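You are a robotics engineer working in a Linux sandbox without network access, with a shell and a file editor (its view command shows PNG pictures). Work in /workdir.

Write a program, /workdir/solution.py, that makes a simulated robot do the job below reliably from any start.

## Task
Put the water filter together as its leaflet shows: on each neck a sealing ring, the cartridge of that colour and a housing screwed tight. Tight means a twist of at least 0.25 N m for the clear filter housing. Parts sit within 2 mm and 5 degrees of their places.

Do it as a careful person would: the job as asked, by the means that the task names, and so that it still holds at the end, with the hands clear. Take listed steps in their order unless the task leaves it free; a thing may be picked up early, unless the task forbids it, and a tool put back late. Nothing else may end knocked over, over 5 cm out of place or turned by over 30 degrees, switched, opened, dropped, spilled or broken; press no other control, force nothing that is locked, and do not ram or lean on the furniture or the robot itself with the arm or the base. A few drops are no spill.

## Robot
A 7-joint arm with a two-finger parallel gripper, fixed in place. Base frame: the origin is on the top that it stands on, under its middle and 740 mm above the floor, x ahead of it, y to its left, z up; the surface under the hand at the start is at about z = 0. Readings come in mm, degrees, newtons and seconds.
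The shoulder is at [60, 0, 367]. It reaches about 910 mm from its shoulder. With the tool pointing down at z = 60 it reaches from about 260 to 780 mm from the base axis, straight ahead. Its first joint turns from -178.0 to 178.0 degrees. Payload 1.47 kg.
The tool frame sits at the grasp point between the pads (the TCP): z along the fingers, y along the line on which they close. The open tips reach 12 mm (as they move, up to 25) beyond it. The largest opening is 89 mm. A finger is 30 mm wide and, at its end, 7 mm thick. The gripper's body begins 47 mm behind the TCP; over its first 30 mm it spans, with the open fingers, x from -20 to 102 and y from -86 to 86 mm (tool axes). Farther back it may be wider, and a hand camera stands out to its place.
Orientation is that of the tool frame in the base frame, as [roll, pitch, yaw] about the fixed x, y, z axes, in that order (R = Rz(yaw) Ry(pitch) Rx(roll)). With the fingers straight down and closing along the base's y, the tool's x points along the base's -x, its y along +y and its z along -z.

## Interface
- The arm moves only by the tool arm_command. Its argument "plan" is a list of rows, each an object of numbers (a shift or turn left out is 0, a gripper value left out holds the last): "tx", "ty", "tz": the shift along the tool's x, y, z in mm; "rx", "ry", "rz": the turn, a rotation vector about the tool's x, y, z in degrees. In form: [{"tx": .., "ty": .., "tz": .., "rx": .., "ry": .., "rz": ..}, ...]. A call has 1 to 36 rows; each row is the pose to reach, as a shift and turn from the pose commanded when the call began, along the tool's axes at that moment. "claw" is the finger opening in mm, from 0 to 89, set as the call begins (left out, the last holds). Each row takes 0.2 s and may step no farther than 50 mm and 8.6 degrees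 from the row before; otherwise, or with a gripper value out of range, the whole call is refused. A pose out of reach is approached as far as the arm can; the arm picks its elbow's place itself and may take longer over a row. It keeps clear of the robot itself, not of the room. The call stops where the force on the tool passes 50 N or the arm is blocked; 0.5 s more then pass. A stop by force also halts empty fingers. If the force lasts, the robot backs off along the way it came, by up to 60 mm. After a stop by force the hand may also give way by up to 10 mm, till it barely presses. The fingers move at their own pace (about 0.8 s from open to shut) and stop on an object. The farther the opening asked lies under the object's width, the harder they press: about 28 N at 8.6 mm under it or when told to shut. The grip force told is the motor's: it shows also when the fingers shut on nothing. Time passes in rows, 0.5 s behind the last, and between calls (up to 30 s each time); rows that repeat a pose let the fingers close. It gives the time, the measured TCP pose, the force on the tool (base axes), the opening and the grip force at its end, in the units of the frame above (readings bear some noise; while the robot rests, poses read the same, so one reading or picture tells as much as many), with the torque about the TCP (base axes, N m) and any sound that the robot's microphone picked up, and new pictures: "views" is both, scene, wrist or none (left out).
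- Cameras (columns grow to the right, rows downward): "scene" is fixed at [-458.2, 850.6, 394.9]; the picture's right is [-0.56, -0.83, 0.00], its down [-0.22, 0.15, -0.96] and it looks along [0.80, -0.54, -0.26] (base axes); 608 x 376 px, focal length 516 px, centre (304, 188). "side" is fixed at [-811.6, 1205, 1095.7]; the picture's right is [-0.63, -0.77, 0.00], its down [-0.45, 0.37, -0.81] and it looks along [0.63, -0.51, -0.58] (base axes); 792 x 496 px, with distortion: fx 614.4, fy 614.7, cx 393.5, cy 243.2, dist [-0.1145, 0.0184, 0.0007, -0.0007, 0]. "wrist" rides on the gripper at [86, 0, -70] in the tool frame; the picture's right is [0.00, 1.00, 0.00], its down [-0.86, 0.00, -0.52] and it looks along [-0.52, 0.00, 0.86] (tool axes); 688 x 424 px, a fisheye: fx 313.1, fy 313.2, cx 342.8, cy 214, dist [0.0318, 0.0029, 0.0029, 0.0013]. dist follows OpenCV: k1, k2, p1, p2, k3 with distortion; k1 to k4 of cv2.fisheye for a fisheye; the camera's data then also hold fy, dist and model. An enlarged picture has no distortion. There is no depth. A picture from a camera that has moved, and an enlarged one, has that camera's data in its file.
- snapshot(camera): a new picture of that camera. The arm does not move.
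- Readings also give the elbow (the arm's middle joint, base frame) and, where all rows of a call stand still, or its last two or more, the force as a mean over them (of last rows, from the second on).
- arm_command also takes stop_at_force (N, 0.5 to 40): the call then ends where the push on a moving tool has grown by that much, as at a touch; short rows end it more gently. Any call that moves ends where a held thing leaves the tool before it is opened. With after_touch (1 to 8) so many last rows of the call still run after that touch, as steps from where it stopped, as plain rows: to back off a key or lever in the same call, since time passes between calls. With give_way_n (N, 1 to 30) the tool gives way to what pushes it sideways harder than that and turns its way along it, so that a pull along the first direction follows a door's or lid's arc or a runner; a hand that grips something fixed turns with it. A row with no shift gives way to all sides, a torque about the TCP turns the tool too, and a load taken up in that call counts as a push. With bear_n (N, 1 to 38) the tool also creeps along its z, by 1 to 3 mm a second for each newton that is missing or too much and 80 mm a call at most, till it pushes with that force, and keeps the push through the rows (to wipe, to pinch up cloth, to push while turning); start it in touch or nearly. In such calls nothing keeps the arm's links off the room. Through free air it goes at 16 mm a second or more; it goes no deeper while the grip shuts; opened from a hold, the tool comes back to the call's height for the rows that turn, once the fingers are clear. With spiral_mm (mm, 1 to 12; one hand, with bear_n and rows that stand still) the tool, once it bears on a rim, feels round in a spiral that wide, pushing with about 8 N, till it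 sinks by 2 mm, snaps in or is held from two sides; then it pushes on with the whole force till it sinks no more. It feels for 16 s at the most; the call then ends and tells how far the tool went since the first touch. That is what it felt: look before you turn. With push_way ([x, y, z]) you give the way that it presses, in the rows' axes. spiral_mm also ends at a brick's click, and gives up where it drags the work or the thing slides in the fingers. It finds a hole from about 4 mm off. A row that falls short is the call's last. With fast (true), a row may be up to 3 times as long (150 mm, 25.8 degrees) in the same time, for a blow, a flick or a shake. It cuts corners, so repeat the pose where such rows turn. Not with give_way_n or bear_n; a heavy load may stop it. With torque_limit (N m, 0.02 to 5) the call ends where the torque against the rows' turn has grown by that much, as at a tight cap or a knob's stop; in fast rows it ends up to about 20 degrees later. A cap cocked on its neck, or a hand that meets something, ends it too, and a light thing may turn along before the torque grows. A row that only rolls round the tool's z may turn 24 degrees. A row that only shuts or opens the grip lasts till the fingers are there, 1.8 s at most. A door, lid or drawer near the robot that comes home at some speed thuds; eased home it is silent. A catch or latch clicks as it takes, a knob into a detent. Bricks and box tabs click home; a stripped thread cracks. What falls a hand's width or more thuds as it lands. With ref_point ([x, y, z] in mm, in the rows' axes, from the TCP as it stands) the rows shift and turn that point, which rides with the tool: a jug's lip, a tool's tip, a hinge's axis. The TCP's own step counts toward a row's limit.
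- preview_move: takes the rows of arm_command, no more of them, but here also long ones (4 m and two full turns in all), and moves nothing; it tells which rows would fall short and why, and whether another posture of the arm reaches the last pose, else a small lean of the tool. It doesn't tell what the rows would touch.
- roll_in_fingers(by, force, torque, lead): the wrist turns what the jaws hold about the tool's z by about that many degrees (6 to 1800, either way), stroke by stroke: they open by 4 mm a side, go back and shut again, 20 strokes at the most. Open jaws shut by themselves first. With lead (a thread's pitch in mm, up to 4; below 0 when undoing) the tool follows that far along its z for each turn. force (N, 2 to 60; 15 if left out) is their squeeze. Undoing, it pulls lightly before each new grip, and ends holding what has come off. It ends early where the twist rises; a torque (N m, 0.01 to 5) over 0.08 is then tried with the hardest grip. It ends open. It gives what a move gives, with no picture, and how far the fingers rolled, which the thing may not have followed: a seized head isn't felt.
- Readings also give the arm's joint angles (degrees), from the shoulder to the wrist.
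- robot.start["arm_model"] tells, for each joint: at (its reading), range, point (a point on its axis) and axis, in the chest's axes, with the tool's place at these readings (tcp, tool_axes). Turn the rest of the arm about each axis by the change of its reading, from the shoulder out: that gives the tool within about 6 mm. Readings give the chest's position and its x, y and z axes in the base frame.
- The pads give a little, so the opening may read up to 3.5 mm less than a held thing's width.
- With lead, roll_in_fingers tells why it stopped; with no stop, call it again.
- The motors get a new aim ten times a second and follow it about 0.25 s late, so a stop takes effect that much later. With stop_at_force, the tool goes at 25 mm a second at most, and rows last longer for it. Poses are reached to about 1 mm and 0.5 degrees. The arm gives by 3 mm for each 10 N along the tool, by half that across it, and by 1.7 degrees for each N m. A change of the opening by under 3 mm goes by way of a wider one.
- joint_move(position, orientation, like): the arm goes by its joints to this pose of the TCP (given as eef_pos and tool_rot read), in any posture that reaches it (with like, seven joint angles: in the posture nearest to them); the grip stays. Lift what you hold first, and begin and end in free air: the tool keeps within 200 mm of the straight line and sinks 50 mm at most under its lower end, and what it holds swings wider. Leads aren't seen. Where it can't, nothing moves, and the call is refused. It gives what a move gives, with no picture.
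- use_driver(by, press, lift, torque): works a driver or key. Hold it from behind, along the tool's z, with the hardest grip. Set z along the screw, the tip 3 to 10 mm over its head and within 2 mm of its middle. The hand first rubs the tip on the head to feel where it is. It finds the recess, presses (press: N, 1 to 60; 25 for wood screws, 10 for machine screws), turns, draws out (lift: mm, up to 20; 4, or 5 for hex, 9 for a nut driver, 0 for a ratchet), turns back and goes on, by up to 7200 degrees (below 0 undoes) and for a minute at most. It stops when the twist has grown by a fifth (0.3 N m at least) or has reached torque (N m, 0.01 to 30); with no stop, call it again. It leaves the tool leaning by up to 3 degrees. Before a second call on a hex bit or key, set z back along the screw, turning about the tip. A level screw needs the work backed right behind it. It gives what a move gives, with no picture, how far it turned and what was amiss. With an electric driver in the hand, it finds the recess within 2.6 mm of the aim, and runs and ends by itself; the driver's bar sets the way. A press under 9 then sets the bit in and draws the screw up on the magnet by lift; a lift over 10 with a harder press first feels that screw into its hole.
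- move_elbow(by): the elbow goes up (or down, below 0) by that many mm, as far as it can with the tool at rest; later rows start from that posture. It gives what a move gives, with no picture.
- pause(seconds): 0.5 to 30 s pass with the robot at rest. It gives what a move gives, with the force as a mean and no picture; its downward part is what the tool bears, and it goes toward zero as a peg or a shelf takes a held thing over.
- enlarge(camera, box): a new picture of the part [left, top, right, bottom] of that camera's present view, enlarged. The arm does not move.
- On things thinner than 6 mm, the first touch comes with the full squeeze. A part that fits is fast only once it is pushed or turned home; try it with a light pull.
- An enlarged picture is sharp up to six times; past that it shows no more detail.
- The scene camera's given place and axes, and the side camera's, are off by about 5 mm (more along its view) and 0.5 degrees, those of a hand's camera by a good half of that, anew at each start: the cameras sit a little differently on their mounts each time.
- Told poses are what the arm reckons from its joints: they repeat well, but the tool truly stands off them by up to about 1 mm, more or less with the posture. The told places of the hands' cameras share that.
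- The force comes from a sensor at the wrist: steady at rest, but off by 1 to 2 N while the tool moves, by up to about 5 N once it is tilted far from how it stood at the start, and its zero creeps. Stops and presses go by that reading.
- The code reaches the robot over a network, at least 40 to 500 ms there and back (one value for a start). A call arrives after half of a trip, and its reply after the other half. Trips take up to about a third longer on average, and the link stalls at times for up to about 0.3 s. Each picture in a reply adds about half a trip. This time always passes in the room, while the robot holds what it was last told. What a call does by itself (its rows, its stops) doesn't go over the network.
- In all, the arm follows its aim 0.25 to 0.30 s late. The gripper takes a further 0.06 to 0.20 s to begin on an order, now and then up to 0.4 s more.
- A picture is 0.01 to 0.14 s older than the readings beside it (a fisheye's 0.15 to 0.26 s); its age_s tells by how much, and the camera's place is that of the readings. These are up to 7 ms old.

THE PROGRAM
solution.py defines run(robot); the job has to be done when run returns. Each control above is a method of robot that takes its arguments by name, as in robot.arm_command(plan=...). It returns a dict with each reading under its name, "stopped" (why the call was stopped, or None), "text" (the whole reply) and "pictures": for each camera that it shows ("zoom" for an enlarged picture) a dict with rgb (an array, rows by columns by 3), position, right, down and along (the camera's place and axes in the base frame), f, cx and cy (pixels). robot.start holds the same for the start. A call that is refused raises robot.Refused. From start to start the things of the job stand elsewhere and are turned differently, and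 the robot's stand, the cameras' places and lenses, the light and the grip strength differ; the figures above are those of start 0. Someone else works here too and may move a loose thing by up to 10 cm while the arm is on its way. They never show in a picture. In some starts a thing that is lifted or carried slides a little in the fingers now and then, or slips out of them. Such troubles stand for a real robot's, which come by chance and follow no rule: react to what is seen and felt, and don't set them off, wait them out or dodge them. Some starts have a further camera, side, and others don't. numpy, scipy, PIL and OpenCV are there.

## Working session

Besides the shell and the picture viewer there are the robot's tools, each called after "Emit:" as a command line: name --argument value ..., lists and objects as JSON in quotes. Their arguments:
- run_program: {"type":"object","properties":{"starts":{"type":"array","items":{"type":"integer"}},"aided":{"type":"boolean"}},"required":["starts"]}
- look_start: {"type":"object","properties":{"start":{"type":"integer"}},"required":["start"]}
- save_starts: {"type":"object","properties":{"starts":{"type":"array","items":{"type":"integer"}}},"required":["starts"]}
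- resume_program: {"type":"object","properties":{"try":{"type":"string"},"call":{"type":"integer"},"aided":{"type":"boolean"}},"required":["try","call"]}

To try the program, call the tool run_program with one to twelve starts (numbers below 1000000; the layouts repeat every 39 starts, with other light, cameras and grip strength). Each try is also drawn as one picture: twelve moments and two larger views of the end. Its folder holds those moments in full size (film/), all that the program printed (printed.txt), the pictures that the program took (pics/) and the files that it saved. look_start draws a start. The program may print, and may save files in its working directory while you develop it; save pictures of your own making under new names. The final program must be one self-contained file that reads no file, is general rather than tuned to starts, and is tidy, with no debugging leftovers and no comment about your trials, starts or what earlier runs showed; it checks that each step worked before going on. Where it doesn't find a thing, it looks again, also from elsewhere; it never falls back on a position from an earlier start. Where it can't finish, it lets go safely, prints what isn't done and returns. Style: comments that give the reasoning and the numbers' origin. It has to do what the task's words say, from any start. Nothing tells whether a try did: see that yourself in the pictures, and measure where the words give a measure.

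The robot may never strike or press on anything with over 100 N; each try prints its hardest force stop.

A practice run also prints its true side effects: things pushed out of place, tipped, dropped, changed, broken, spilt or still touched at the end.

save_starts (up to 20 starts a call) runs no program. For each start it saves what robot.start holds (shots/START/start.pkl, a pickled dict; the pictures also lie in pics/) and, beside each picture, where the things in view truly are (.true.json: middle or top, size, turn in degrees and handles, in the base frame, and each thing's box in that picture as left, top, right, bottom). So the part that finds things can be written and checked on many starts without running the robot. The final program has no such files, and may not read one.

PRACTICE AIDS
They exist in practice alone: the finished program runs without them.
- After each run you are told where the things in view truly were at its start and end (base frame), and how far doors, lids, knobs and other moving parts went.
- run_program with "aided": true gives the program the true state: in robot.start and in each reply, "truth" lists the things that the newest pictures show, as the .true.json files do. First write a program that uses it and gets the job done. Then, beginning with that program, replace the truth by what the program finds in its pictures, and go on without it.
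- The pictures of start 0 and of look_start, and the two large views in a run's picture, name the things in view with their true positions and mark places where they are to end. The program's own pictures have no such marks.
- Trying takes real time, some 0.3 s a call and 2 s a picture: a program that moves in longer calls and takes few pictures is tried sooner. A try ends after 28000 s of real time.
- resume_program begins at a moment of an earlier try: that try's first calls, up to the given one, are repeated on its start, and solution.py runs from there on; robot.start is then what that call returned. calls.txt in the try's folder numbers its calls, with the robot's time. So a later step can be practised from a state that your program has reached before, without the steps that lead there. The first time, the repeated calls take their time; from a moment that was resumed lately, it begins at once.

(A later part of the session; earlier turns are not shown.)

```bash
cd /workdir && cat src/1_common.py src/2_arm.py src/3_room.py
```

```text
"""Puts a three-stage water filter together: rings, then cartridges, then housings.

Lengths are in mm and angles in degrees. The sizes below are those of the kit and of
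the robot, measured on close-up pictures and by touch; all places are found by sight.
"""
import itertools
from contextlib import suppress
from functools import cached_property

import cv2
import numpy as np
from scipy.ndimage import map_coordinates
from scipy.optimize import least_squares, minimize
from scipy.spatial.transform import Rotation

UP = np.array([0.0, 0.0, 1.0])

# The green parts board. Its frame has x along it and y away from the robot.
BOARD_HALF = np.array([370.0, 150.0])
BOARD_TOP = 12.0
# Three pairs of rails, which hold the rings off the board: their x, the pairs' spacing, and one rail's box.
RAILS_X, RAILS_APART, RAIL_LOW, RAIL_HIGH = -215.0, 95.0, np.array([-34.0, 7.0, 0.0]), np.array([34.0, 11.0, 20.0])
TABLE_HALF = np.array([620.0, 395.0])

# The filter base. Its frame is under the middle neck, with x toward the tap.
DECK = 40.0
RIM = 56.0
NECK_X = (-85.0, 0.0, 85.0)
NECK_INNER, NECK_OUTER, THREAD_RADIUS = 17.8, 20.0, 20.8
LABEL_Y, LABEL_HALF = -40.0, np.array([20.0, 7.0])
BODY_LOW, BODY_HIGH = np.array([-132.0, -52.0]), np.array([160.0, 40.0])
TAP = np.array([[148.0, 21, 40], [148, 21, 112], [160, 21, 136], [185, 21, 144], [208, 21, 127]])
PITCH = 2.0

# The parts: outer radius and length. A part's axis points up once it is fitted.
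COLOURS = ("white", "black", "orange")
SIZE = {"ring": (27.15, 4.0), "housing": (25.5, 102.0), **{c: (16.0, 80.0) for c in COLOURS}}
# Once fitted, rings and cartridges rest on the deck and housings on their rings.
SEAT = {"ring": DECK, "housing": DECK + 4.0, **{c: DECK for c in COLOURS}}
# The opening that reads in a grip, and the one for coming and going: about 5 mm to spare on each side.
# A ring's curved wall holds the flat pads apart by twice its thickness.
GRIP_WIDTH = {"ring": 11.0, "housing": 48.4, **{c: 31.6 for c in COLOURS}}
CLEAR_WIDTH = {"ring": 24.0, "housing": 62.0, **{c: 44.0 for c in COLOURS}}
# Their outlines in pictures, as radius, low end and high end; rounded edges make them a little short.
RING_EDGE, RING_HOLE = (27.15, -1.45, 1.45), (21.5, -1.45, 1.45)
CARTRIDGE_EDGE = (15.85, -39.4, 39.4)
COLLAR, COLLAR_BORE = (26.9, -50.3, -32.5), (21.5, -50.3, -31.2)
TUBE_WALL, BUTTON = (21.5, -26.0, 37.0), (7.85, 47.75, 50.4)

# The leaflet is an A3 card leaning back on a foot.
LEAFLET_HALF, LEAFLET_RUN, LEAFLET_HEIGHT, LEAFLET_DEPTH = 210.0, 130.0, 265.0, 195.0

# The robot's first axis, the plate that it stands on, that plate's round foot and the camera mast.
AXIS = np.array([60.0, 0.0, 0.0])
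PLATE_LOW, PLATE_HIGH, FOOT_RADIUS = np.array([-139.0, -131.0, 66.0]), np.array([139.0, 210.0, 101.0]), 123.0
MAST = np.array([-96.0, 178.0, 0.0])


class Trouble(Exception):
    """A step did not work; the caller looks again and retries."""


def name_of(kind):
    return kind + " cartridge" if kind in COLOURS else kind


def unit(v):
    v = np.asarray(v, float)
    return v / (np.linalg.norm(v, axis=-1, keepdims=True) + 1e-12)


def turn(rotation_vector):
    return cv2.Rodrigues(np.radians(np.asarray(rotation_vector, float)))[0]


def turn_of(matrix):
    return Rotation.from_matrix(matrix).as_rotvec(degrees=True)


def swing(a, b):
    """The smallest rotation that takes the direction a to the direction b."""
    normal = np.cross(a, b)
    return turn(unit(normal) * np.degrees(np.arctan2(np.linalg.norm(normal), a @ b)))


def angle_between(a, b):
    return float(np.degrees(np.arccos(np.clip(unit(a) @ unit(b), -1, 1))))


def wrap(angle):
    return (angle + 180.0) % 360.0 - 180.0


def heading(angle):
    return np.array([np.cos(np.radians(angle)), np.sin(np.radians(angle)), 0.0])


def bearing(v):
    return float(np.degrees(np.arctan2(v[1], v[0])))


def flat_distance(a, b):
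    return float(np.hypot(a[0] - b[0], a[1] - b[1]))


def circle(count):
    angles = np.linspace(0, 2 * np.pi, count, endpoint=False)
    return np.c_[np.cos(angles), np.sin(angles), np.zeros(count)]


def grid(*axes):
    return np.stack(np.meshgrid(*axes, indexing="ij"), -1).reshape(-1, len(axes)).astype(float)


class Pose:
    """A place and an orientation; calling it takes local points to the outer frame."""

    def __init__(self, p=(0, 0, 0), rot=None):
        self.p = np.array(p, float)
        self.rot = np.eye(3) if rot is None else np.array(rot, float)

    @classmethod
    def flat(cls, x, y, yaw):
        return cls((x, y, 0), turn(UP * yaw))

    @classmethod
    def along(cls, p, axis):
        axis = unit(axis)
        return cls(p, swing(UP, axis) if axis[2] > -0.999 else np.diag([1.0, -1.0, -1.0]))

    @classmethod
    def read(cls, reply):
        return cls(reply["eef_pos"], Rotation.from_euler("xyz", reply["tool_rot"], degrees=True).as_matrix())

    def __call__(self, points):
        return np.asarray(points, float) @ self.rot.T + self.p

    def __matmul__(self, other):
        return Pose(self(other.p), self.rot @ other.rot)

    def local(self, points):
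        return (np.asarray(points, float) - self.p) @ self.rot

    def inverse(self):
        return Pose(-self.p @ self.rot, self.rot.T)

    def shifted(self, by):
        return Pose(self.p + by, self.rot)

    @property
    def z(self):
        return self.rot[:, 2]

    @property
    def yaw(self):
        return bearing(self.rot[:, 0])


class Part:
    """A ring, a housing or a cartridge (named by its colour); the pose is at its middle."""

    def __init__(self, kind, pose, size=None):
        self.kind, self.pose = kind, pose
        self.radius, self.length = size or SIZE[kind]

    def moved(self, by):
        return Part(self.kind, by @ self.pose)

    @property
    def tilt(self):
        return angle_between(self.pose.z, UP)

    def end(self, sign):
        return self.pose((0, 0, sign * self.length / 2))

    def outline_points(self):
        rim = circle(16) * self.radius
        return self.pose(np.vstack([rim + UP * z for z in np.linspace(-1, 1, 5) * self.length / 2]))


# ---------------------------------------------------------------- the arm

# The wrist lies this far behind the TCP.
WRIST = 247.0


def tip_depth(opening):
    """How far the fingertips reach past the TCP: they swing on links 55 mm long."""
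    return np.sqrt(55.0 ** 2 - (opening / 2 - 9.0) ** 2) - 29.9


def finger_balls(opening):
    """The fingers and their links as balls (x, y, z, radius) in the tool frame."""
    tip, half = tip_depth(opening), opening / 2
    balls = [(x, half + 3.5, up, 3.5) for x in (-11.5, -4, 4, 11.5) for up in (3.5, 11, 19, 27, 35)]
    balls += [(x, half + 8, up, 4.5) for x in (-6, 6) for up in (11, 20, 29)]
    balls += [(x, half + out, up, 9) for x in (-7, 7) for out, up in ((11, 44), (19, 53), (26, 62))]
    # The outer link has a knee. It swings about a pin 35 mm off the middle and 91 mm behind the TCP.
    sin, cos = (half - 9.0) / 55, (tip + 29.9) / 55
    balls += [(x, 35 + out * cos + down * sin, tip + 91 + out * sin - down * cos, 9) for x in (-7, 7) for out, down in ((15, 50), (10, 28))]
    return np.array([(x, side * y, tip - up, r) for side in (-1, 1) for x, y, up, r in balls])


# The gripper's body, its cable box, the flange, and the camera on its strut.
PALM_BALLS = np.array(
    [(x, y, -57, 10) for x in (-12, 0, 12) for y in (-38, -19, 0, 19, 38)]
    + [(x, y, z, 22) for x in (-15, 15) for y in (-28, 0, 28) for z in (-80, -105, -130)]
    + [(-40, 0, z, 20) for z in (-98, -120)] + [(0, 0, -168, 52)]
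    + [(91, 0, -79, 21), (70, 0, -98, 9), (55, 0, -110, 9)], float)


def hand_balls(opening):
    return np.vstack([finger_balls(opening), PALM_BALLS])


def placed(balls, pose):
    return np.c_[pose(balls[:, :3]), balls[:, 3]]


def tool_down(side, lean=0.0):
    """Fingers down, the camera toward the bearing `side`; lean swings the fingers that way."""
    return turn(UP * side) @ np.diag([1.0, -1.0, -1.0]) @ turn((0, lean, 0))


def lean_and_twist(pose):
    """Splits an orientation into a lean and the camera's bearing from straight outward.

    The last joint reads about minus that twist, so it must not be taken through 180.
    """
    lean = swing(-UP, pose.z)
    return turn_of(lean), wrap(bearing(lean.T @ pose.rot[:, 0]) - bearing(pose.p - AXIS))


def divide(start, goal, count):
    """At least `count` poses along a straight line, the start left out."""
    rotation, count = turn_of(start.rot.T @ goal.rot), max(1, int(np.ceil(count)))
    return [Pose(start.p + (goal.p - start.p) * s, start.rot @ turn(rotation * s)) for s in np.arange(1, count + 1) / count]


def straight(start, goal, step):
    """The same with steps of `step` mm and 7.5 degrees at most; a row may turn 8.6."""
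    return divide(start, goal, max(np.linalg.norm(goal.p - start.p) / step, np.linalg.norm(turn_of(start.rot.T @ goal.rot)) / 7.5))


def sweep(start, goal, step, bulge=0.0):
    """Poses from start to goal that bend round the robot's column, by `bulge` more, and spare the last joint."""
    ends = [pose.p - AXIS for pose in (start, goal)]
    nearest = min(np.hypot(*ends[0][:2]), np.hypot(*ends[1][:2]), 330.0)
    (lean0, twist0), (lean1, twist1) = lean_and_twist(start), lean_and_twist(goal)

    def at(s):
        p = ends[0] + (ends[1] - ends[0]) * s
        p[:2] *= max(1.0, (nearest + bulge * np.sin(np.pi * s)) / np.hypot(*p[:2]))
        return Pose(p + AXIS, turn(lean0 + (lean1 - lean0) * s) @ tool_down(bearing(p) + twist0 + (twist1 - twist0) * s))

    shares = np.linspace(0, 1, 41)
    poses = [at(s) for s in shares]
    rows = np.cumsum([0] + [max(np.linalg.norm(b.p - a.p) / step, np.linalg.norm(turn_of(a.rot.T @ b.rot)) / 7.5, 1e-6)
                            for a, b in zip(poses, poses[1:])])
    count = int(np.ceil(rows[-1]))
    return [at(s) for s in np.interp(np.arange(1, count + 1) / count * rows[-1], rows, shares)]


def shoulder_joints(rot):
    """The angles about z, y and z that make up a rotation; of the two answers, that with the last one nearer to 0."""
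    angles = np.degrees(np.arctan2([rot[1, 2], np.hypot(*rot[:2, 2]), rot[2, 1]], [rot[0, 2], rot[2, 2], -rot[2, 0]]))
    return angles if abs(angles[2]) <= 90 else wrap(angles * (1, -1, 1) + (180, 0, 180))


def wrist_joints(rot, hinge):
    """The same for the wrist, where the direction of the middle joint's axis, `hinge`, picks the answer."""
    first = bearing(hinge) - 90
    rest = turn(-UP * first) @ rot
    return wrap(np.r_[first, np.degrees(np.arctan2([rest[0, 2], rest[1, 0]], [rest[2, 2], rest[1, 1]]))])


class Kinematics:
    """The arm's joints, to tell beforehand what is in reach and where the links would be."""

    def __init__(self, start):
        model = start["arm_model"]
        chest = Pose(start["chest position"], np.transpose(start["chest axes"]))
        self.at = np.array(model["at"], float)
        self.limits = np.array(model["range"], float)
        self.points = chest(model["point"])
        self.axes = unit(np.array(model["axis"]) @ chest.rot.T)
        self.tool = Pose.read(start)
        self.stretched = self.chain(np.zeros(7))

    def chain(self, joints):
        rot, shift, points, axes = np.eye(3), np.zeros(3), [], []
        for point, axis, angle in zip(self.points, self.axes, joints - self.at):
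            points.append(rot @ point + shift)
            axes.append(rot @ axis)
            rot = rot @ turn(axis * angle)
            shift = points[-1] - rot @ point
        return np.array(points), np.array(axes), Pose(shift, rot) @ self.tool

    def jacobian(self, joints):
        """The tool's pose and how it moves with each joint; a turn of one radian counts like a shift of 200 mm."""
        points, axes, tool = self.chain(joints)
        return tool, np.hstack([np.cross(axes, tool.p - points), axes * 200]).T

    def leverage(self, joints):
        """The tool's way for one radian of the joints, in its worst direction. Near 0, small steps make the joints fly."""
        return np.linalg.svd(self.jacobian(joints)[1], compute_uv=False)[-1]

    def solve(self, pose, joints):
        """The least change of the joints that reaches the pose, as the arm itself picks it; else None."""
        for _ in range(14):
            joints = np.clip(joints, self.limits[:, 0] + 3, self.limits[:, 1] - 3)
            tool, jacobian = self.jacobian(joints)
            error = np.r_[pose.p - tool.p, cv2.Rodrigues(pose.rot @ tool.rot.T)[0].ravel() * 200]
            if np.linalg.norm(error) < 0.5:
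                return joints
            change = np.degrees(jacobian.T @ np.linalg.solve(jacobian @ jacobian.T + 30 * np.eye(6), error))
            joints = joints + change * min(1.0, 25.0 / np.abs(change).max())
        return None

    def postures(self, pose):
        """All kinds of joints that reach a pose with the elbow high, within the joints' ranges or not.

        The wrist stands 76 mm to one side of the tool's axis. Mostly that is the robot's side,
        but places near the robot are only reached with the wrist swung round, and the elbow with it.
        """
        points, _, tool = self.stretched
        links = np.array([points[3] - points[1], points[5] - points[3]])
        lengths = np.linalg.norm(links, axis=1)
        centre = pose((0, 0, -WRIST)) - points[1]
        sideways = unit(np.cross(pose.z, heading(bearing(centre))))
        around = wrap(np.arange(0, 360, 2.0))
        offset = circle(len(around))[:, :2] @ [np.cross(sideways, pose.z), sideways]
        wrist, hinge = centre - 76 * offset, np.cross(offset, pose.z)
        # Shoulder, elbow and wrist make a triangle, which swivels till the forearm is square to the wrist's hinge.
        span, line = np.linalg.norm(wrist, axis=1, keepdims=True), unit(wrist)
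        with np.errstate(invalid="ignore", divide="ignore"):
            corners = np.arccos((lengths ** 2 + span ** 2 - lengths[::-1] ** 2) / (2 * lengths * span))
            slopes = np.arccos(line[:, 2:]) + corners * (-1, 1) - np.arctan2(links[:, 0], links[:, 2])
            forearm = unit(wrist * (1, 1, 0)) * np.sin(slopes[:, 1:]) + UP * np.cos(slopes[:, 1:])
            fixed = line * (forearm * line).sum(1, keepdims=True)
            a, b, c = ((vector * hinge).sum(1, keepdims=True) for vector in (forearm - fixed, np.cross(line, forearm), fixed))
            swivels = wrap(np.degrees(np.arctan2(b, a) + np.arccos(-c / np.hypot(a, b)) * (-1, 1)))
        taken = []
        for i, swivel in sorted(((i, swivels[i, k]) for i, k in np.argwhere(np.abs(swivels) < 70)), key=lambda item: abs(item[1])):
            if all(max(abs(around[i] - other), abs(swivel - swivelled)) > 12 for other, swivelled in taken):
                taken.append((around[i], swivel))
                upper, fore = np.degrees(slopes[i])
                upper_arm, lower_arm = (turn(line[i] * swivel) @ turn(UP * bearing(line[i])) @ turn((0, slope, 0)) for slope in (upper, fore))
                yield np.r_[shoulder_joints(upper_arm), fore - upper, wrist_joints(lower_arm.T @ pose.rot @ tool.rot.T, hinge[i] @ lower_arm)]

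    def track(self, path, joints):
        """The joints at the start and along the path; None if the arm would fall short."""
        found = [joints]
        for pose in path:
            found.append(self.solve(pose, found[-1]))
            if found[-1] is None:
                return None
        return found

    def link_balls(self, joints):
        """The wrist, the forearm, which runs back along the fifth axis, the elbow with its motor on the right, and the upper arm's end."""
        points, axes, tool = self.chain(joints)
        wrist = [np.r_[tool((0, 0, -z)), 50] for z in (205, 245)]
        forearm = [np.r_[points[5] - axes[4] * back, 65] for back in range(0, 301, 60)]
        return np.array(wrist + forearm + [np.r_[points[3], 58], np.r_[points[3] - axes[3] * 55, 52], np.r_[points[2], 45]])


class Arm:
    """Sends poses of the base frame to the robot and keeps the latest readings."""

    def __init__(self, robot):
        self.robot = robot
        self.kinematics = Kinematics(robot.start)
        self.reply = robot.start
        self.aim = Pose.read(robot.start)
        # The part in the fingers, with its pose in the tool frame.
        self.held = None

    @property
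    def pose(self):
        return Pose.read(self.reply)

    @property
    def joints(self):
        return np.array(self.reply["joint angles"], float)

    @property
    def opening(self):
        return self.reply["gripper_width"]

    def rows(self, poses):
        rows, last = [], np.zeros(3)
        for pose in poses:
            rotation = turn_of(self.aim.rot.T @ pose.rot)
            # Past half a turn the vector flips; the long way round keeps the rows continuous.
            other = rotation - 360 * unit(rotation)
            last = other if np.linalg.norm(other - last) < np.linalg.norm(rotation - last) else rotation
            values = np.r_[self.aim.local(pose.p), last]
            rows.append(dict(zip(("tx", "ty", "tz", "rx", "ry", "rz"), map(float, values))))
        return rows

    def can_follow(self, poses):
        picked = [poses[i] for i in sorted(set(np.linspace(0, len(poses) - 1, 36).round().astype(int)))]
        try:
            return "fall short" not in self.robot.preview_move(plan=self.rows(picked))["text"]
        except self.robot.Refused:
            return False

    def take_reply(self, reply):
        """Notes a reply; the fingers close further as soon as a held part has left them."""
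        self.reply = reply
        if self.held is not None and self.opening < GRIP_WIDTH[self.held.kind] - 7:
            name, self.held = name_of(self.held.kind), None
            self.rejoin()
            raise Trouble("the %s slipped out of the fingers" % name)

    def send(self, poses, **options):
        """Follows the poses; returns why it stopped early, or None."""
        for first in range(0, len(poses), 36):
            chunk = poses[first:first + 36]
            reply = self.robot.arm_command(plan=self.rows(chunk), **options)
            self.aim = Pose.read(reply) if reply["stopped"] else chunk[-1]
            self.take_reply(reply)
            if reply["stopped"]:
                return reply["stopped"]
        return None

    def follow(self, poses):
        """Follows the poses through free air and comes to rest, so that pictures are sharp."""
        stopped = self.send(poses + poses[-1:])
        miss, twist = self.pose.p - self.aim.p, turn_of(self.aim.rot.T @ self.pose.rot)
        # The joints stick within about 1 mm of their aim. More than that is a true offset; of less, a third is taken for one.
        share = 1.0 if np.linalg.norm(miss) > 2 or np.linalg.norm(twist) > 1.5 else 0.33
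        self.aim = Pose(self.aim.p + miss * share, self.aim.rot @ turn(twist * share))
        if stopped or np.linalg.norm(miss) > 10:
            raise Trouble("the arm did not arrive: %s" % (stopped or "it fell short"))

    def go(self, goal, step=30.0):
        self.follow(straight(self.aim, goal, step))

    def go_by_joints(self, pose, joints):
        orientation = Rotation.from_matrix(pose.rot).as_euler("xyz", degrees=True)
        reply = self.robot.joint_move(position=pose.p.tolist(), orientation=orientation.tolist(), like=joints.tolist())
        self.aim = Pose.read(reply)
        self.take_reply(reply)
        if reply["stopped"]:
            raise Trouble("the arm did not arrive: " + reply["stopped"])

    def feel(self, goal, force):
        """Goes toward a pose at the slow pace of a guarded move; True if something pushed back."""
        return self.send(straight(self.aim, goal, 4.0) + [goal], stop_at_force=force) is not None

    def push_down(self, force, **options):
        self.send([self.aim] * 10, bear_n=force, push_way=(-UP @ self.aim.rot).tolist(), **options)

    def claw(self, opening):
        self.held = None
        self.send([self.aim], claw=float(opening))

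    def open_to(self, opening):
        if abs(self.opening - opening) > 1.5:
            self.claw(opening)

    def rejoin(self):
        """Takes the measured pose for the aim: friction and pushing make the two drift apart."""
        self.aim = self.pose


# ---------------------------------------------------------------- room to move

def box_distance(points, low, high):
    outside = np.maximum(low - points, points - high)
    return np.linalg.norm(np.maximum(outside, 0), axis=-1) + np.minimum(outside.max(-1), 0)


def cylinder_distance(points, radius, low, high):
    outside = np.stack([np.hypot(points[:, 0], points[:, 1]) - radius,
                        np.maximum(low - points[:, 2], points[:, 2] - high)], -1)
    return np.linalg.norm(np.maximum(outside, 0), axis=-1) + np.minimum(outside.max(-1), 0)


def segment_distance(points, a, b):
    share = np.clip((points - a) @ (b - a) / ((b - a) @ (b - a)), 0, 1)
    return np.linalg.norm(points - a - share[:, None] * (b - a), axis=-1)


def part_distance(points, part):
    return cylinder_distance(part.pose.local(points), part.radius, -part.length / 2, part.length / 2)


class Room:
    """What is known to stand around: the board, the base, the leaflet and the parts."""

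    def __init__(self):
        self.board = self.base = self.leaflet = self.napkin = None
        self.loose = []
        self.stacks = [[] for _ in NECK_X]
        # Till things have been found, anything under this height may be in the way.
        self.unknown_height = LEAFLET_HEIGHT

    def neck(self, index, z=0.0):
        return self.base((NECK_X[index], 0, z))

    def seated(self, kind, index):
        return Part(kind, Pose(self.neck(index, SEAT[kind] + SIZE[kind][1] / 2)))

    def necks(self):
        """The necks as parts, for telling what they hide."""
        return [Part("neck", Pose(self.neck(index, (DECK + RIM) / 2)), (NECK_OUTER - 1, RIM - DECK - 2)) for index in range(3)]

    def parts(self, but=None):
        fitted = [self.seated(kind, index) for index, stack in enumerate(self.stacks) for kind in stack]
        return [part for part in self.loose if part is not but] + fitted

    def floor(self, points):
        """The height of the table, the board or the base's deck under the points."""
        points = np.atleast_2d(points)
        height = np.where((np.abs(self.board.local(points)[:, :2]) < BOARD_HALF).all(1), BOARD_TOP, 0.0)
        if self.base is not None:
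            inside = self.base.local(points)[:, :2]
            height[((inside > BODY_LOW) & (inside < BODY_HIGH)).all(1)] = DECK
        return height

    def support_distance(self, points):
        """The distance from what parts rest on: the table, the board, its rails and the base with its necks."""
        on_board = self.board.local(points)
        x, y, z = on_board.T
        by_rail = np.c_[x - RAILS_X, np.minimum(np.abs(y), np.abs(np.abs(y) - RAILS_APART)), z]
        found = [z, box_distance(on_board, np.r_[-BOARD_HALF, -50], np.r_[BOARD_HALF, BOARD_TOP]),
                 box_distance(by_rail, RAIL_LOW, RAIL_HIGH)]
        if self.base is not None:
            on_base = self.base.local(points)
            found.append(box_distance(on_base, np.r_[BODY_LOW, 0], np.r_[BODY_HIGH, DECK]))
            found += [cylinder_distance(on_base - (x, 0, 0), THREAD_RADIUS, 0, RIM) for x in NECK_X]
        return np.min(found, 0)

    def fixture_distance(self, points, stand=True):
        """The distance from the walls, the shelf, the mast, the robot's stand, the napkin, the tap and the leaflet."""
        on_board = self.board.local(points)
        found = [TABLE_HALF[1] - on_board[:, 1], TABLE_HALF[0] - on_board[:, 0],
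                 np.maximum(80 - on_board[:, 1], 735 - points[:, 2]), points[:, 2] - self.unknown_height,
                 cylinder_distance(points - MAST, 27, 100, 1200)]
        if stand:
            found += [box_distance(points, PLATE_LOW, PLATE_HIGH), cylinder_distance(points, FOOT_RADIUS, 0, 70),
                      cylinder_distance(points - AXIS, 70, 100, 400)]
        if self.napkin is not None:
            found.append(cylinder_distance(points - self.napkin[0], self.napkin[1], 0, 30))
        if self.base is not None:
            on_base = self.base.local(points)
            found += [segment_distance(on_base, a, b) - 5 for a, b in zip(TAP, TAP[1:])]
        if self.leaflet is not None:
            x, y, z = self.leaflet.local(points).T
            face = (z * LEAFLET_RUN - y * LEAFLET_HEIGHT) / np.hypot(LEAFLET_RUN, LEAFLET_HEIGHT)
            gaps = np.stack([np.abs(x) - LEAFLET_HALF, np.max([face, y - LEAFLET_DEPTH, z - LEAFLET_HEIGHT], 0)], -1)
            found.append(np.linalg.norm(np.maximum(gaps, 0), axis=-1) + np.minimum(gaps.max(-1), 0))
        return np.min(found, 0)

    def clearance(self, balls, but=None, over_support=0.0, stand=True):
        """The narrowest gap between the balls and the room, leaving out the part `but`.

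        The supports' heights are known much better than the rest, so the caller may credit
        the gap to them with `over_support`.
        """
        points = balls[:, :3]
        found = [self.fixture_distance(points, stand), self.support_distance(points) + over_support]
        found += [part_distance(points, part) for part in self.parts(but)]
        return float((np.min(found, 0) - balls[:, 3]).min())
```

```bash
cd /workdir && cat src/7_pilot.py src/8_hand.py
```

```text
# ---------------------------------------------------------------- getting about

CAMERA = np.array([86.0, 0.0, -70.0])
# Things are looked at 22 degrees off the tool's z: near the picture's middle, above the fingers.
SIGHT = np.array([-np.sin(np.radians(22)), 0.0, np.cos(np.radians(22))])
# The TCP stays under this height, so that the wrist passes under the shelf.
CEILING = 400.0
# No loose part stands taller than a housing on the board.
OVER_PARTS = 115.0
# Where work is done, the joints keep within these ranges: well off their stops, and the upper arm not turned over.
USUAL_LOW, USUAL_HIGH = np.array([-165, -80, -115, 20, -165, -80, -162]), np.array([165, 100, 115, 172, 165, 150, 162])
# The joints fly at a leverage of about 12; twice that is asked for on the way, and more where things are touched.
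LEVERAGE_ON_WAY, LEVERAGE_AT_WORK = 22.0, 30.0
# Rows leave the posture to the arm; it may end this much more strained than the best one, which is 80 degrees of twist.
SLACK = 8.0
# joint_move's search may miss a clear way, and find it to a posture that is a degree or two off.
NUDGES = np.vstack([np.zeros(7), np.random.default_rng(0).uniform(-2, 2, (5, 7))])


def raised(pose, height):
    """The pose lifted to a height, and drawn inward if the arm (700 mm to the wrist) needs that."""
    if height <= pose.p[2]:
        return pose
    pose = pose.shifted(UP * (height - pose.p[2]))
    wrist = pose((0, 0, -WRIST)) - AXIS
    excess = np.hypot(*wrist[:2]) - np.sqrt(700.0 ** 2 - (wrist[2] - 367) ** 2)
    return pose.shifted(-heading(bearing(wrist)) * excess) if excess > 0 else pose


def cramped(pose):
    """A cost for places so near the robot that the arm has to fold up."""
    return 0.1 * max(0.0, 300 - flat_distance(pose((0, 0, -WRIST)), AXIS))


def hops(corners, step):
    """Joints along straight lines through the corners, the first left out. In hops this short the arm keeps to those lines."""
    return [joints for a, b in zip(corners, corners[1:]) for joints in np.linspace(a, b, int(np.abs(b - a).max() // step) + 2)[1:]]


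def detours(start, goal):
    """Ways of the joints round one corner, where the upper arm is about upright; the shortest first."""
    random = np.random.default_rng(0).uniform(size=(80, 7))
    low, high = np.minimum(start, goal) - (40, 0, 20, 0, 0, 0, 0), np.maximum(start, goal) + (40, 0, 20, 0, 0, 20, 0)
    low[[1, 3]], high[[1, 3]] = (-45, 115), (15, 160)
    corners = np.clip(low + (high - low) * random, USUAL_LOW, USUAL_HIGH)
    return sorted(([start, corner, goal] for corner in corners), key=lambda way: np.linalg.norm(np.diff(way, axis=0), axis=1).sum())


class Pilot(Arm):
    """The arm with its knowledge of the room: plans clear ways and takes pictures."""

    def __init__(self, robot):
        super().__init__(robot)
        self.room = Room()
        self.mount, self.gain = Pose(), np.ones(3)
        self.camera = Pose.read(robot.start).inverse() @ View(robot.start["pictures"]["wrist"]).told
        self.lens = robot.start["pictures"]["wrist"]
        # Postures to which the arm could not be brought.
        self.refused = []

    def gap(self, pose):
        """The room for the hand and the part in it."""
        balls = hand_balls(self.opening)
        if self.held is not None:
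            points = self.held.outline_points()
            balls = np.vstack([balls, np.c_[points, np.zeros(len(points))]])
        return self.room.clearance(placed(balls, pose))

    def link_gap(self, joints):
        return self.room.clearance(self.kinematics.link_balls(joints), stand=False)

    def can_pass(self, track):
        """Whether the arm may pass through these joints; it may always leave the place where it is."""
        leverage = min(LEVERAGE_ON_WAY, 0.8 * self.kinematics.leverage(self.joints))
        margin = min(5.0, self.link_gap(self.joints) - 5)
        return track is not None and all(self.kinematics.leverage(joints) > leverage and self.link_gap(joints) > margin for joints in track)

    def at_ease(self, track):
        return track is not None and all((USUAL_LOW < joints).all() and (joints < USUAL_HIGH).all()
                                         and self.kinematics.leverage(joints) > LEVERAGE_AT_WORK
                                         and self.link_gap(joints) > 10 for joints in track)

    def can_work(self, joints, goal, work):
        """Whether the arm, with these joints at the goal, follows the path `work` at ease and can rise again."""
        track = self.kinematics.track
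        return (self.at_ease([joints]) and self.at_ease(track(work, joints))
                and self.can_pass(track(straight(goal, raised(goal, min(goal.p[2] + 80, 260)), 20.0), joints)))

    def strain(self, joints):
        """A cost for postures that are twisted, folded up, weak, far from the present one, or lean toward the mast's side."""
        change, elbow = np.abs(joints - self.joints), self.kinematics.chain(joints)[0][3]
        return (0.1 * np.abs(joints[[1, 2, 4]]).sum() + 2 * max(0.0, joints[3] - 164) - min(45.0, self.kinematics.leverage(joints))
                + 0.03 * change.max() + 0.06 * change[4:6].sum() + (0.08 * max(0.0, elbow[1] - 40) if joints[1] < 0 else 0.0))

    def postures(self, goal, work):
        """The joints that suit the work at a goal, the best first."""
        usual = [joints for joints in self.kinematics.postures(goal) if (USUAL_LOW < joints).all() and (joints < USUAL_HIGH).all()]
        return (joints for joints in sorted(usual, key=self.strain) if self.can_work(joints, goal, work))

    def crossings(self, goal, spacing):
        """Ever higher pairs of poses, over the hand and over the goal, with clear ways up and down."""
        # A part is carried low, so that it would not fall far; the empty hand passes over
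        # everything, since things may have been moved.
        lowest = max(OVER_PARTS + 35 if self.held is None else 0.0, min(self.aim.p[2], goal.p[2]))
        ends = [(pose, min(6.0, self.gap(pose) - 2)) for pose in (self.aim, goal)]
        for height in np.arange(lowest, max(lowest, CEILING) + 1, spacing):
            if all(self.gap(pose) >= margin for end, margin in ends for pose in straight(end, raised(end, height), 15.0)):
                yield raised(self.aim, height), raised(goal, height)

    def try_rows(self, path):
        """Follows a path if the joints can pass along it. Where they have far to go, the rows are made shorter."""
        track = self.kinematics.track(path, self.joints)
        if track is None:
            return False
        changes = np.abs(np.diff(track, axis=0)).max(1)
        path = [pose for a, b, change in zip([self.aim] + path, path, changes) for pose in divide(a, b, change / 12)]
        if not (self.can_pass(self.kinematics.track(path, self.joints)) and self.can_follow(path)):
            return False
        self.follow(path)
        return True

    def fly(self, goal, work, strain=np.inf):
        """Goes up, across and down to the goal, if the posture that this leads to suits the work there."""
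        step = 45.0 if self.held is None else 25.0
        paths = (straight(self.aim, first, step) + sweep(first, last, step, bulge) + straight(last, goal, step)
                 for first, last in self.crossings(goal, 15.0) for bulge in (0.0, 150.0)
                 if all(self.gap(pose) > 12 for pose in [first] + sweep(first, last, 20.0, bulge)))
        for path in itertools.islice(paths, 4):
            track = self.kinematics.track(path, self.joints)
            if track is not None and self.strain(track[-1]) < strain and self.can_work(track[-1], goal, work) and self.try_rows(path):
                return True
        return False

    def rise(self, pose, joints, top):
        """The pose and the joints as far on the way from `pose` to `top` as the arm may pass."""
        for higher in straight(pose, top, 20.0):
            following = self.kinematics.track([higher], joints)
            if not self.can_pass(following):
                break
            pose, joints = higher, following[-1]
        return pose, joints

    def clear_between(self, corners, gap):
        """Whether hand and links have room along straight lines of the joints, and the hand does not dip."""
        kinematics = self.kinematics
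        first, last = (kinematics.chain(joints)[2] for joints in (corners[0], corners[-1]))
        gap, link_gap = min(gap, self.gap(first) - 2), min(5.0, self.link_gap(corners[0]) - 5)
        floor = min(first.p[2], last.p[2], OVER_PARTS + 60) - 25
        # A few widely spread samples first, to give up early.
        samples = hops(corners, 4.0)
        passing = ((joints, kinematics.chain(joints)[2]) for start in (4, 0, 2, 6, 1, 5, 3, 7) for joints in samples[start::8])
        return all(pose.p[2] > floor and self.gap(pose) > gap and self.link_gap(joints) > link_gap for joints, pose in passing)

    def joint_route(self, goal, posture, roundabout):
        """A clear way to a chosen posture at the goal: a pose to rise to, and joints to pass through from there; or None."""
        for tops in self.crossings(goal, 80.0 if roundabout else 40.0):
            (first, up), (last, down) = self.rise(self.aim, self.joints, tops[0]), self.rise(goal, posture, tops[1])
            for corners in detours(up, down) if roundabout else [[up, down]]:
                stops = hops(corners, 45.0)
                if (all(np.abs(joints - other)[:6].max() > 15 for joints in stops for other in self.refused)
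                        and (self.held is None or last.p[2] > goal.p[2] + 20) and self.clear_between(corners, 18.0)):
                    return first, stops
        return None

    def hop(self, joints):
        """Goes a short way to a posture by the joints or, failing that, by rows that take the hand the same way."""
        kinematics = self.kinematics
        for aim in joints + NUDGES:
            if self.clear_between([self.joints, aim], 8.0):
                with suppress(self.robot.Refused):
                    self.go_by_joints(kinematics.chain(aim)[2], aim)
                    return True
        poses = [self.aim] + [kinematics.chain(between)[2] for between in hops([self.joints, joints], 4.0)]
        path = [pose for a, b in zip(poses, poses[1:]) for pose in straight(a, b, 30.0)]
        return all(self.gap(pose) > 8 for pose in path) and self.try_rows(path)

    def fly_by_joints(self, goal, work, posture, roundabout):
        """Like `fly`, but across by the joints, so as to arrive in a chosen posture."""
        route = self.joint_route(goal, posture, roundabout)
        if route is None:
            return False
        self.go(route[0], 25.0)
        for joints in route[1]:
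            if not self.hop(joints):
                self.refused.append(joints)
                return self.fly(goal, work)
        down = straight(self.aim, goal, 25.0)
        return self.can_pass(self.kinematics.track(down + work, self.joints)) and self.try_rows(down)

    def travel(self, goals, work=lambda goal: [], choice=4):
        """Goes to one of the first few goals that have a clear way and from which the path `work(goal)` can be followed.

        Gives that goal, or None.
        """
        options = ((goal, list(itertools.islice(self.postures(goal, work(goal)), 2))) for goal in goals)
        options = (option for option in options if option[1])
        for _ in range(3):
            tried = []
            for goal, postures in itertools.islice(options, choice):
                if self.fly(goal, work(goal), self.strain(postures[0]) + SLACK):
                    return goal
                tried.append((goal, postures))
            ends = sorted(((goal, joints) for goal, postures in tried for joints in postures), key=lambda end: self.strain(end[1]))
            for (goal, joints), roundabout in itertools.product(ends[:5], (False, True)):
                if self.fly_by_joints(goal, work(goal), joints, roundabout):
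                    return goal
            for goal, _ in tried:
                if self.fly(goal, work(goal)):
                    return goal
        return None

    def viewpoints(self, target, distance, side, leans):
        """Tool poses that show the target, those with the camera nearest to the bearing `side` first."""
        outward = bearing(target - AXIS)
        choices = []
        for twist, (rank, lean) in itertools.product(range(-150, 151, 15), enumerate(leans)):
            rot = tool_down(outward + twist, lean)
            pose = Pose(target - rot @ (CAMERA + SIGHT * distance), rot)
            choices.append((abs(wrap(outward + twist - side)) + 25 * rank + 8 * cramped(pose), pose))
        return (pose for _, pose in sorted(choices, key=lambda item: item[0]) if pose.p[2] < CEILING and self.gap(pose) > 15)

    def face(self, target, distance, side, leans=(0, 15, -15, 30, -30, 45)):
        """Brings the camera to a distance from the target; False if it can't get there."""
        return self.travel(self.viewpoints(target, distance, side, leans)) is not None

    def wrist_view(self, picture):
        view = View(picture, self.pose, self.opening)
        view.correct(self.mount)
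        view.gain = self.gain
        return view

    def snapshot(self):
        return self.wrist_view(self.robot.snapshot(camera="wrist")["pictures"]["wrist"])

    def close_up(self, points, margin=12.0):
        """An enlarged picture of the points with a margin in mm round them."""
        whole = View(self.lens)
        whole.pose = self.pose @ self.mount @ self.camera
        pixels = whole.pixels(points)
        spare = margin * whole.focal[0] / np.linalg.norm(points - whole.pose.p, axis=1).min()
        low = np.clip(pixels.min(0) - spare, 0, whole.size - 40)
        high = np.clip(pixels.max(0) + spare, low + 40, whole.size)
        box = [int(value) for value in np.r_[low, high]]
        return self.wrist_view(self.robot.enlarge(camera="wrist", box=box)["pictures"]["zoom"])


# ---------------------------------------------------------------- taking up and putting down

# The hand comes and goes along its fingers, from this far back; the tips are then clear of the part.
STAND_OFF = 50.0
# A ring squashes when gripped across, so its wall is pinched, this far from its middle.
RING_GRIP = 21.3
# Of an outline that truly is where it is fitted, 0.8 and more lies on edges.
GOOD_FIT = 0.6


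def grip_across(part, angle, roll, along, beyond):
    """The tool's pose for a grip across a cartridge or housing.

    The hand stands `angle` off the part's upper end and is rolled about its axis; the tips
    reach `beyond` the axis, at `along` from the part's middle.
    """
    axis = part.pose.z
    toward = UP if abs(axis[2]) < 0.7 else AXIS - part.pose.p
    side = turn(axis * roll) @ unit(toward - axis * (toward @ axis)) * (-1 if angle < 0 else 1)
    cos, sin, _ = heading(angle)
    back, x = cos * axis + sin * side, sin * axis - cos * side
    place = part.pose((0, 0, along)) + back * (tip_depth(GRIP_WIDTH[part.kind]) - beyond)
    return Pose(place, np.c_[x, np.cross(x, back), -back])


def plunge(pose, depth=STAND_OFF):
    """The path from a pose onward along its fingers."""
    return straight(pose, pose.shifted(pose.z * depth), 10.0)


def angle_in_hand(held):
    return float(np.degrees(np.arctan2(held.pose.z[0], -held.pose.z[2])))


class Hand(Pilot):
    """Measures loose parts, takes them up, stands them upright and sets them down."""

    def examine(self, part):
        """Measures a part on two close-ups from different sides, and finds out which end is its upper one."""
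        for _ in range(2):
            if part.kind in COLOURS and abs(part.pose.z[2]) < 0.7:
                # A lying cartridge is seen from both ends, as flat as may be, to see its bore.
                sides, leans = bearing(part.pose.z) + np.array([0, 180]), (-20, -5, 10, 25, 40)
            else:
                sides, leans = bearing(part.pose.p - AXIS) + np.array([-50, 50]), (0, 15, -15, 30, -30, 45)
            sides = sorted(sides, key=lambda side: abs(wrap(side - self.pose.yaw)))
            views = [self.close_up(part.outline_points(), 25.0) for side in sides if self.face(part.pose.p, 210, side, leans)]
            if not views:
                raise Trouble("the camera can't get to the %s" % name_of(part.kind))
            seen, quality = measure_part(views, part, self.room.parts(part), self.room)
            shift = np.linalg.norm(seen.pose.p - part.pose.p)
            if quality < GOOD_FIT and shift < 15:
                break
            part.pose = seen.pose
            if shift < 15:
                if upside_down(views, part):
                    part.pose = Pose.along(part.pose.p, -part.pose.z)
                return
        raise Trouble("the %s is not where it was seen" % name_of(part.kind))

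    def twist_change(self, pose):
        return abs(lean_and_twist(pose)[1] - lean_and_twist(self.pose)[1])

    def hand_gap(self, pose, part):
        """The hand's least gap to other things on its way into a grip; supports may come 5 mm nearer."""
        opened, shut = hand_balls(CLEAR_WIDTH[part.kind]), hand_balls(GRIP_WIDTH[part.kind])
        balls = [placed(shut, pose)] + [placed(opened, pose.shifted(-pose.z * back)) for back in (0, STAND_OFF / 2, STAND_OFF)]
        return self.room.clearance(np.vstack(balls), but=part, over_support=5.0)

    def ring_grips(self, ring):
        """Grips on a ring's wall, the tips level with its underside; best where they land on both rails."""
        found = []
        for axis, side, hand in itertools.product([ring.pose.z, UP] if ring.tilt > 5 else [UP], range(0, 360, 15), (-90, 90)):
            outward = swing(UP, ring.pose.z) @ heading(side)
            place = ring.end(-1) + outward * RING_GRIP + axis * tip_depth(CLEAR_WIDTH["ring"])
            pose = Pose(place, swing(UP, axis) @ tool_down(side + hand))
            gap = self.hand_gap(pose, ring)
            if gap > 0:
                off_rails = abs(outward @ self.room.board.rot[:, 1])
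                found.append((10 * max(0.0, 4 - gap) + 10 * off_rails + 0.02 * self.twist_change(pose) + cramped(pose), pose))
        return [pose for _, pose in sorted(found, key=lambda item: item[0])]

    def straight_grips(self, part):
        """Grips from above with the part's axis along the fingers, as it is needed on a neck."""
        if part.kind == "ring":
            return self.ring_grips(part)
        if part.tilt > 35:
            return []
        # The pads lie on a cartridge's top 33 mm, and on a housing's tube just under its dome.
        along = part.length / 2 - (21.0 if part.kind == "housing" else 17.0)
        gaps = {roll: self.hand_gap(grip_across(part, 0, roll, along, 16.0), part) for roll in range(0, 360, 15)}
        grips = {roll: grip_across(part, 0, roll, along, 16.0) for roll, gap in gaps.items() if gap > 6.5}
        return [grips[roll] for roll in sorted(grips, key=lambda r: 0.05 * self.twist_change(grips[r]) - min(gaps[r], 20))]

    def slanted_grips(self, part):
        """Grips for a part that lies, stands on its head or is far out.

        Up to 70 degrees off its upper end it can be stood up at once, with the hand leaning
        that much; from the other grips it is first laid down nearer by and the right way round.
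        """
        if part.kind == "ring":
            return
        choices = []
        for size, sign, roll in itertools.product((15, 25, 35, 45, 55, 65, 78, 90, 105, 120, 135), (-1, 1), range(0, 360, 10)):
            pose = grip_across(part, sign * size, roll, 0.0, 0.0)
            lean, later = angle_between(pose.z, -UP), size if size < 70 else abs(size - 90)
            if lean < 60:
                choices.append((max(lean, later) + 60 * abs(pose.rot[2, 1]) + 200 * (size > 70), sign * size, roll))
        for _, angle, roll in sorted(choices):
            for along, beyond in itertools.product((0.18 * part.length, 0.0), (14.0, 10.0, 7.0, 5.0)):
                pose = grip_across(part, angle, roll, along, beyond)
                palm, radii = pose(PALM_BALLS[:, :3]), PALM_BALLS[:, 3]
                # When the part is stood up, the hand must not reach down to the table.
                stands = abs(angle) > 70 or ((palm - part.end(-1)) @ part.pose.z - radii).min() > 8
                if stands and (part_distance(palm, part) - radii).min() > 4 and self.hand_gap(pose, part) > 6.5:
                    yield pose
                    break

    def take(self, part, grips):
        """Takes a part by the first grip that the arm can get to; False if there is none."""
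        kind = part.kind
        self.open_to(CLEAR_WIDTH[kind])
        above = self.travel((grip.shifted(-grip.z * STAND_OFF) for grip in grips), plunge)
        if above is None:
            return False
        # One last look: the part may have been moved meanwhile.
        seen, quality = fit_part([self.close_up(part.outline_points())], part, self.room.parts(part), (3, 3, 0.3, 0.3, 0.3, 1))
        if quality < GOOD_FIT - 0.1:
            raise Trouble("the %s is no longer where it was" % name_of(kind))
        above, part.pose = above.shifted(seen.pose.p - part.pose.p), seen.pose
        self.go(above)
        # A ring is only 4 mm high, so the tips feel for what it lies on.
        grip = above.shifted(above.z * (STAND_OFF + (1.0 if kind == "ring" else 0.0)))
        if self.feel(grip, 3.0 if kind == "ring" else 5.0):
            if np.linalg.norm(grip.p - self.pose.p) > 4.0:
                raise Trouble("the fingers met something on the way to the %s" % name_of(kind))
            self.go(self.aim.shifted(-grip.z * 0.3))
        self.claw(0.0)
        if abs(self.opening - GRIP_WIDTH[kind]) > 4.0:
            self.claw(CLEAR_WIDTH[kind])
            raise Trouble("the fingers missed the %s" % name_of(kind))
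        self.room.loose.remove(part)
        self.held = part.moved(self.pose.inverse())
        # Closing has drawn the part between the pads and laid it flat against them.
        x, y, z = self.held.pose.p
        middle = (0.0, np.sign(y) * RING_GRIP, tip_depth(GRIP_WIDTH[kind]) - 2) if kind == "ring" else (x, 0.0, z)
        self.held.pose = Pose.along(middle, self.held.pose.z * (1, 0, 1))
        return True

    def fetch(self, part):
        """Takes a measured part from above; one that can't be taken so is first stood up on a free spot."""
        for _ in range(4):
            if self.take(part, self.straight_grips(part)):
                return
            if not self.take(part, self.slanted_grips(part)):
                raise Trouble("there is no way to grip the %s" % name_of(part.kind))
            part = self.set_down()
            self.examine(part)
        raise Trouble("the %s won't stand upright" % name_of(part.kind))

    def measure_held(self, view):
        """Finds the held part in a close-up. It can slide along the pads and turn between them, little else."""
        tool = self.pose
        expected = self.held.moved(tool)
        best = expected, 0.0
        for slide, angle in itertools.product((0, 8, -8, 16), (0, 10, -10, 20, -20)):
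            start = self.held.moved(tool @ Pose((0, 0, slide)) @ Pose(UP * 10, turn((0, angle, 0))) @ Pose(-UP * 10))
            best = max(best, fit_part([view], start, (), (4, 0.5, 4, 1, 6, 1), tool.rot), key=lambda fit: fit[1])
            if best[1] > 0.75:
                break
        if best[1] < GOOD_FIT - 0.1:
            raise Trouble("the %s has shifted in the fingers" % name_of(self.held.kind))
        self.held = best[0].moved(tool.inverse())

    def carrying(self, middle, axis, rot):
        """The tool's pose, turned little from `rot`, that gives the held part this middle and axis."""
        rot = swing(rot @ self.held.pose.z, axis) @ rot
        return Pose(middle - rot @ self.held.pose.p, rot)

    def free_spots(self):
        """Even places with room for the hand all round, in easy reach; the nearest first."""
        room = self.room
        spots = table_points(room.board, 20.0, [0.0])
        spots[:, 2] = room.floor(spots)
        reach = np.hypot(*(spots - AXIS)[:, :2].T)
        keep = (reach > 350) & (reach < 560) & (spots[:, 2] < DECK)
        keep &= (np.abs(room.board.local(spots)[:, :2]) < TABLE_HALF - 130).all(1)
        for around in np.vstack([circle(12) * 30, circle(20) * 55]):
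            keep &= (room.floor(spots + around) == spots[:, 2]) & (room.support_distance(spots + around + UP * 15) > 14)
        gaps = np.min([room.fixture_distance(spots + UP * 40)] + [part_distance(spots + UP * 40, part) for part in room.parts()], 0)
        costs = np.linalg.norm(spots - self.pose.p, axis=1) + 5 * np.maximum(0, 110 - gaps)
        picked = []
        for spot in spots[keep & (gaps > 60)][np.argsort(costs[keep & (gaps > 60)])]:
            if all(flat_distance(spot, other) > 50 for other in picked):
                picked.append(spot)
        return picked

    def hovering(self, spot, upright, rot):
        """The tool's pose, turned little from `rot`, that holds the part upright or lying, 20 mm over a spot."""
        height, axis = (self.held.length / 2, UP) if upright else (self.held.radius, unit(rot @ self.held.pose.z * (1, 1, 0)))
        return self.carrying(spot + UP * (height + 20), axis, rot)

    def can_stand_up(self, part):
        """Whether the hand could take a lying part from its upper end's side, so as to stand it up."""
        grips = (grip_across(part, angle, 0, 0.18 * part.length, 7.0) for angle in (45, -45, 55))
        return any(self.hand_gap(grip, part) > 6.5 and self.room.fixture_distance(grip(PALM_BALLS[:, :3])).min() > 60
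                   and next(self.postures(grip, plunge(grip, -STAND_OFF)), None) is not None for grip in grips)

    def setting_poses(self, upright):
        angle = angle_in_hand(self.held)
        lean = angle if upright else angle - np.copysign(90, angle)
        hand = hand_balls(CLEAR_WIDTH[self.held.kind])
        for spot in self.free_spots():
            poses = [self.hovering(spot, upright, tool_down(side, lean)) for side in range(0, 360, 15)]
            # The fingers had best point away from the robot, now or in the grip that is to stand the part up.
            inward = heading(bearing(AXIS - spot))
            poses.sort(key=lambda pose: 0.005 * self.twist_change(pose) + (pose.z if upright else -pose.rot @ self.held.pose.z) @ inward)
            for pose in poses[:16]:
                landed = pose.shifted(-UP * 20)
                if (self.room.clearance(placed(hand, landed), over_support=17.0) > 15
                        and (upright or self.can_stand_up(self.held.moved(landed)))):
                    yield pose

    def set_down(self):
        """Sets the held part on a free spot, upright if its grip allows, and gives it back as a loose part."""
        def work(pose):
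            return [pose.shifted(-UP * 20)] + plunge(pose.shifted(-UP * 20), -STAND_OFF)

        size = abs(angle_in_hand(self.held))
        for upright in [True] * (size < 72) + [False] * (size > 30):
            above = self.travel(self.setting_poses(upright), work)
            if above is not None:
                middle = above(self.held.pose.p)
                self.measure_held(self.close_up(self.held.moved(self.pose).outline_points(), 20.0))
                self.go(self.hovering(np.r_[middle[:2], self.room.floor(middle)], upright, self.aim.rot), 15.0)
                return self.put_down()
        raise Trouble("there is no free spot for the %s" % name_of(self.held.kind))

    def put_down(self):
        """Lowers the held part till it touches, lets go and draws back."""
        lowest = self.held.moved(self.pose).outline_points()[:, 2].min()
        self.feel(self.aim.shifted(-UP * (lowest + 3)), 3.0)
        return self.release()

    def release(self):
        part = self.held.moved(self.pose)
        self.claw(CLEAR_WIDTH[part.kind])
        self.room.loose.append(part)
        self.withdraw()
        return part

    def withdraw(self):
        """Draws the hand back along its fingers, which must not be shut on anything."""
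        self.rejoin()
        if self.reply["grasp_force"] > 2 and self.opening > 3:
            self.claw(min(89.0, self.opening + 14))
        self.follow(plunge(self.aim, -STAND_OFF))

    def let_go(self):
        """After a trouble: sets down what the hand holds, on a free spot or else right there, and draws back."""
        for way in (self.set_down, self.put_down):
            if self.held is not None:
                with suppress(Trouble, self.robot.Refused):
                    way()
                    return
        if self.aim.p[2] < CEILING - STAND_OFF:
            with suppress(Trouble, self.robot.Refused):
                self.withdraw()
```

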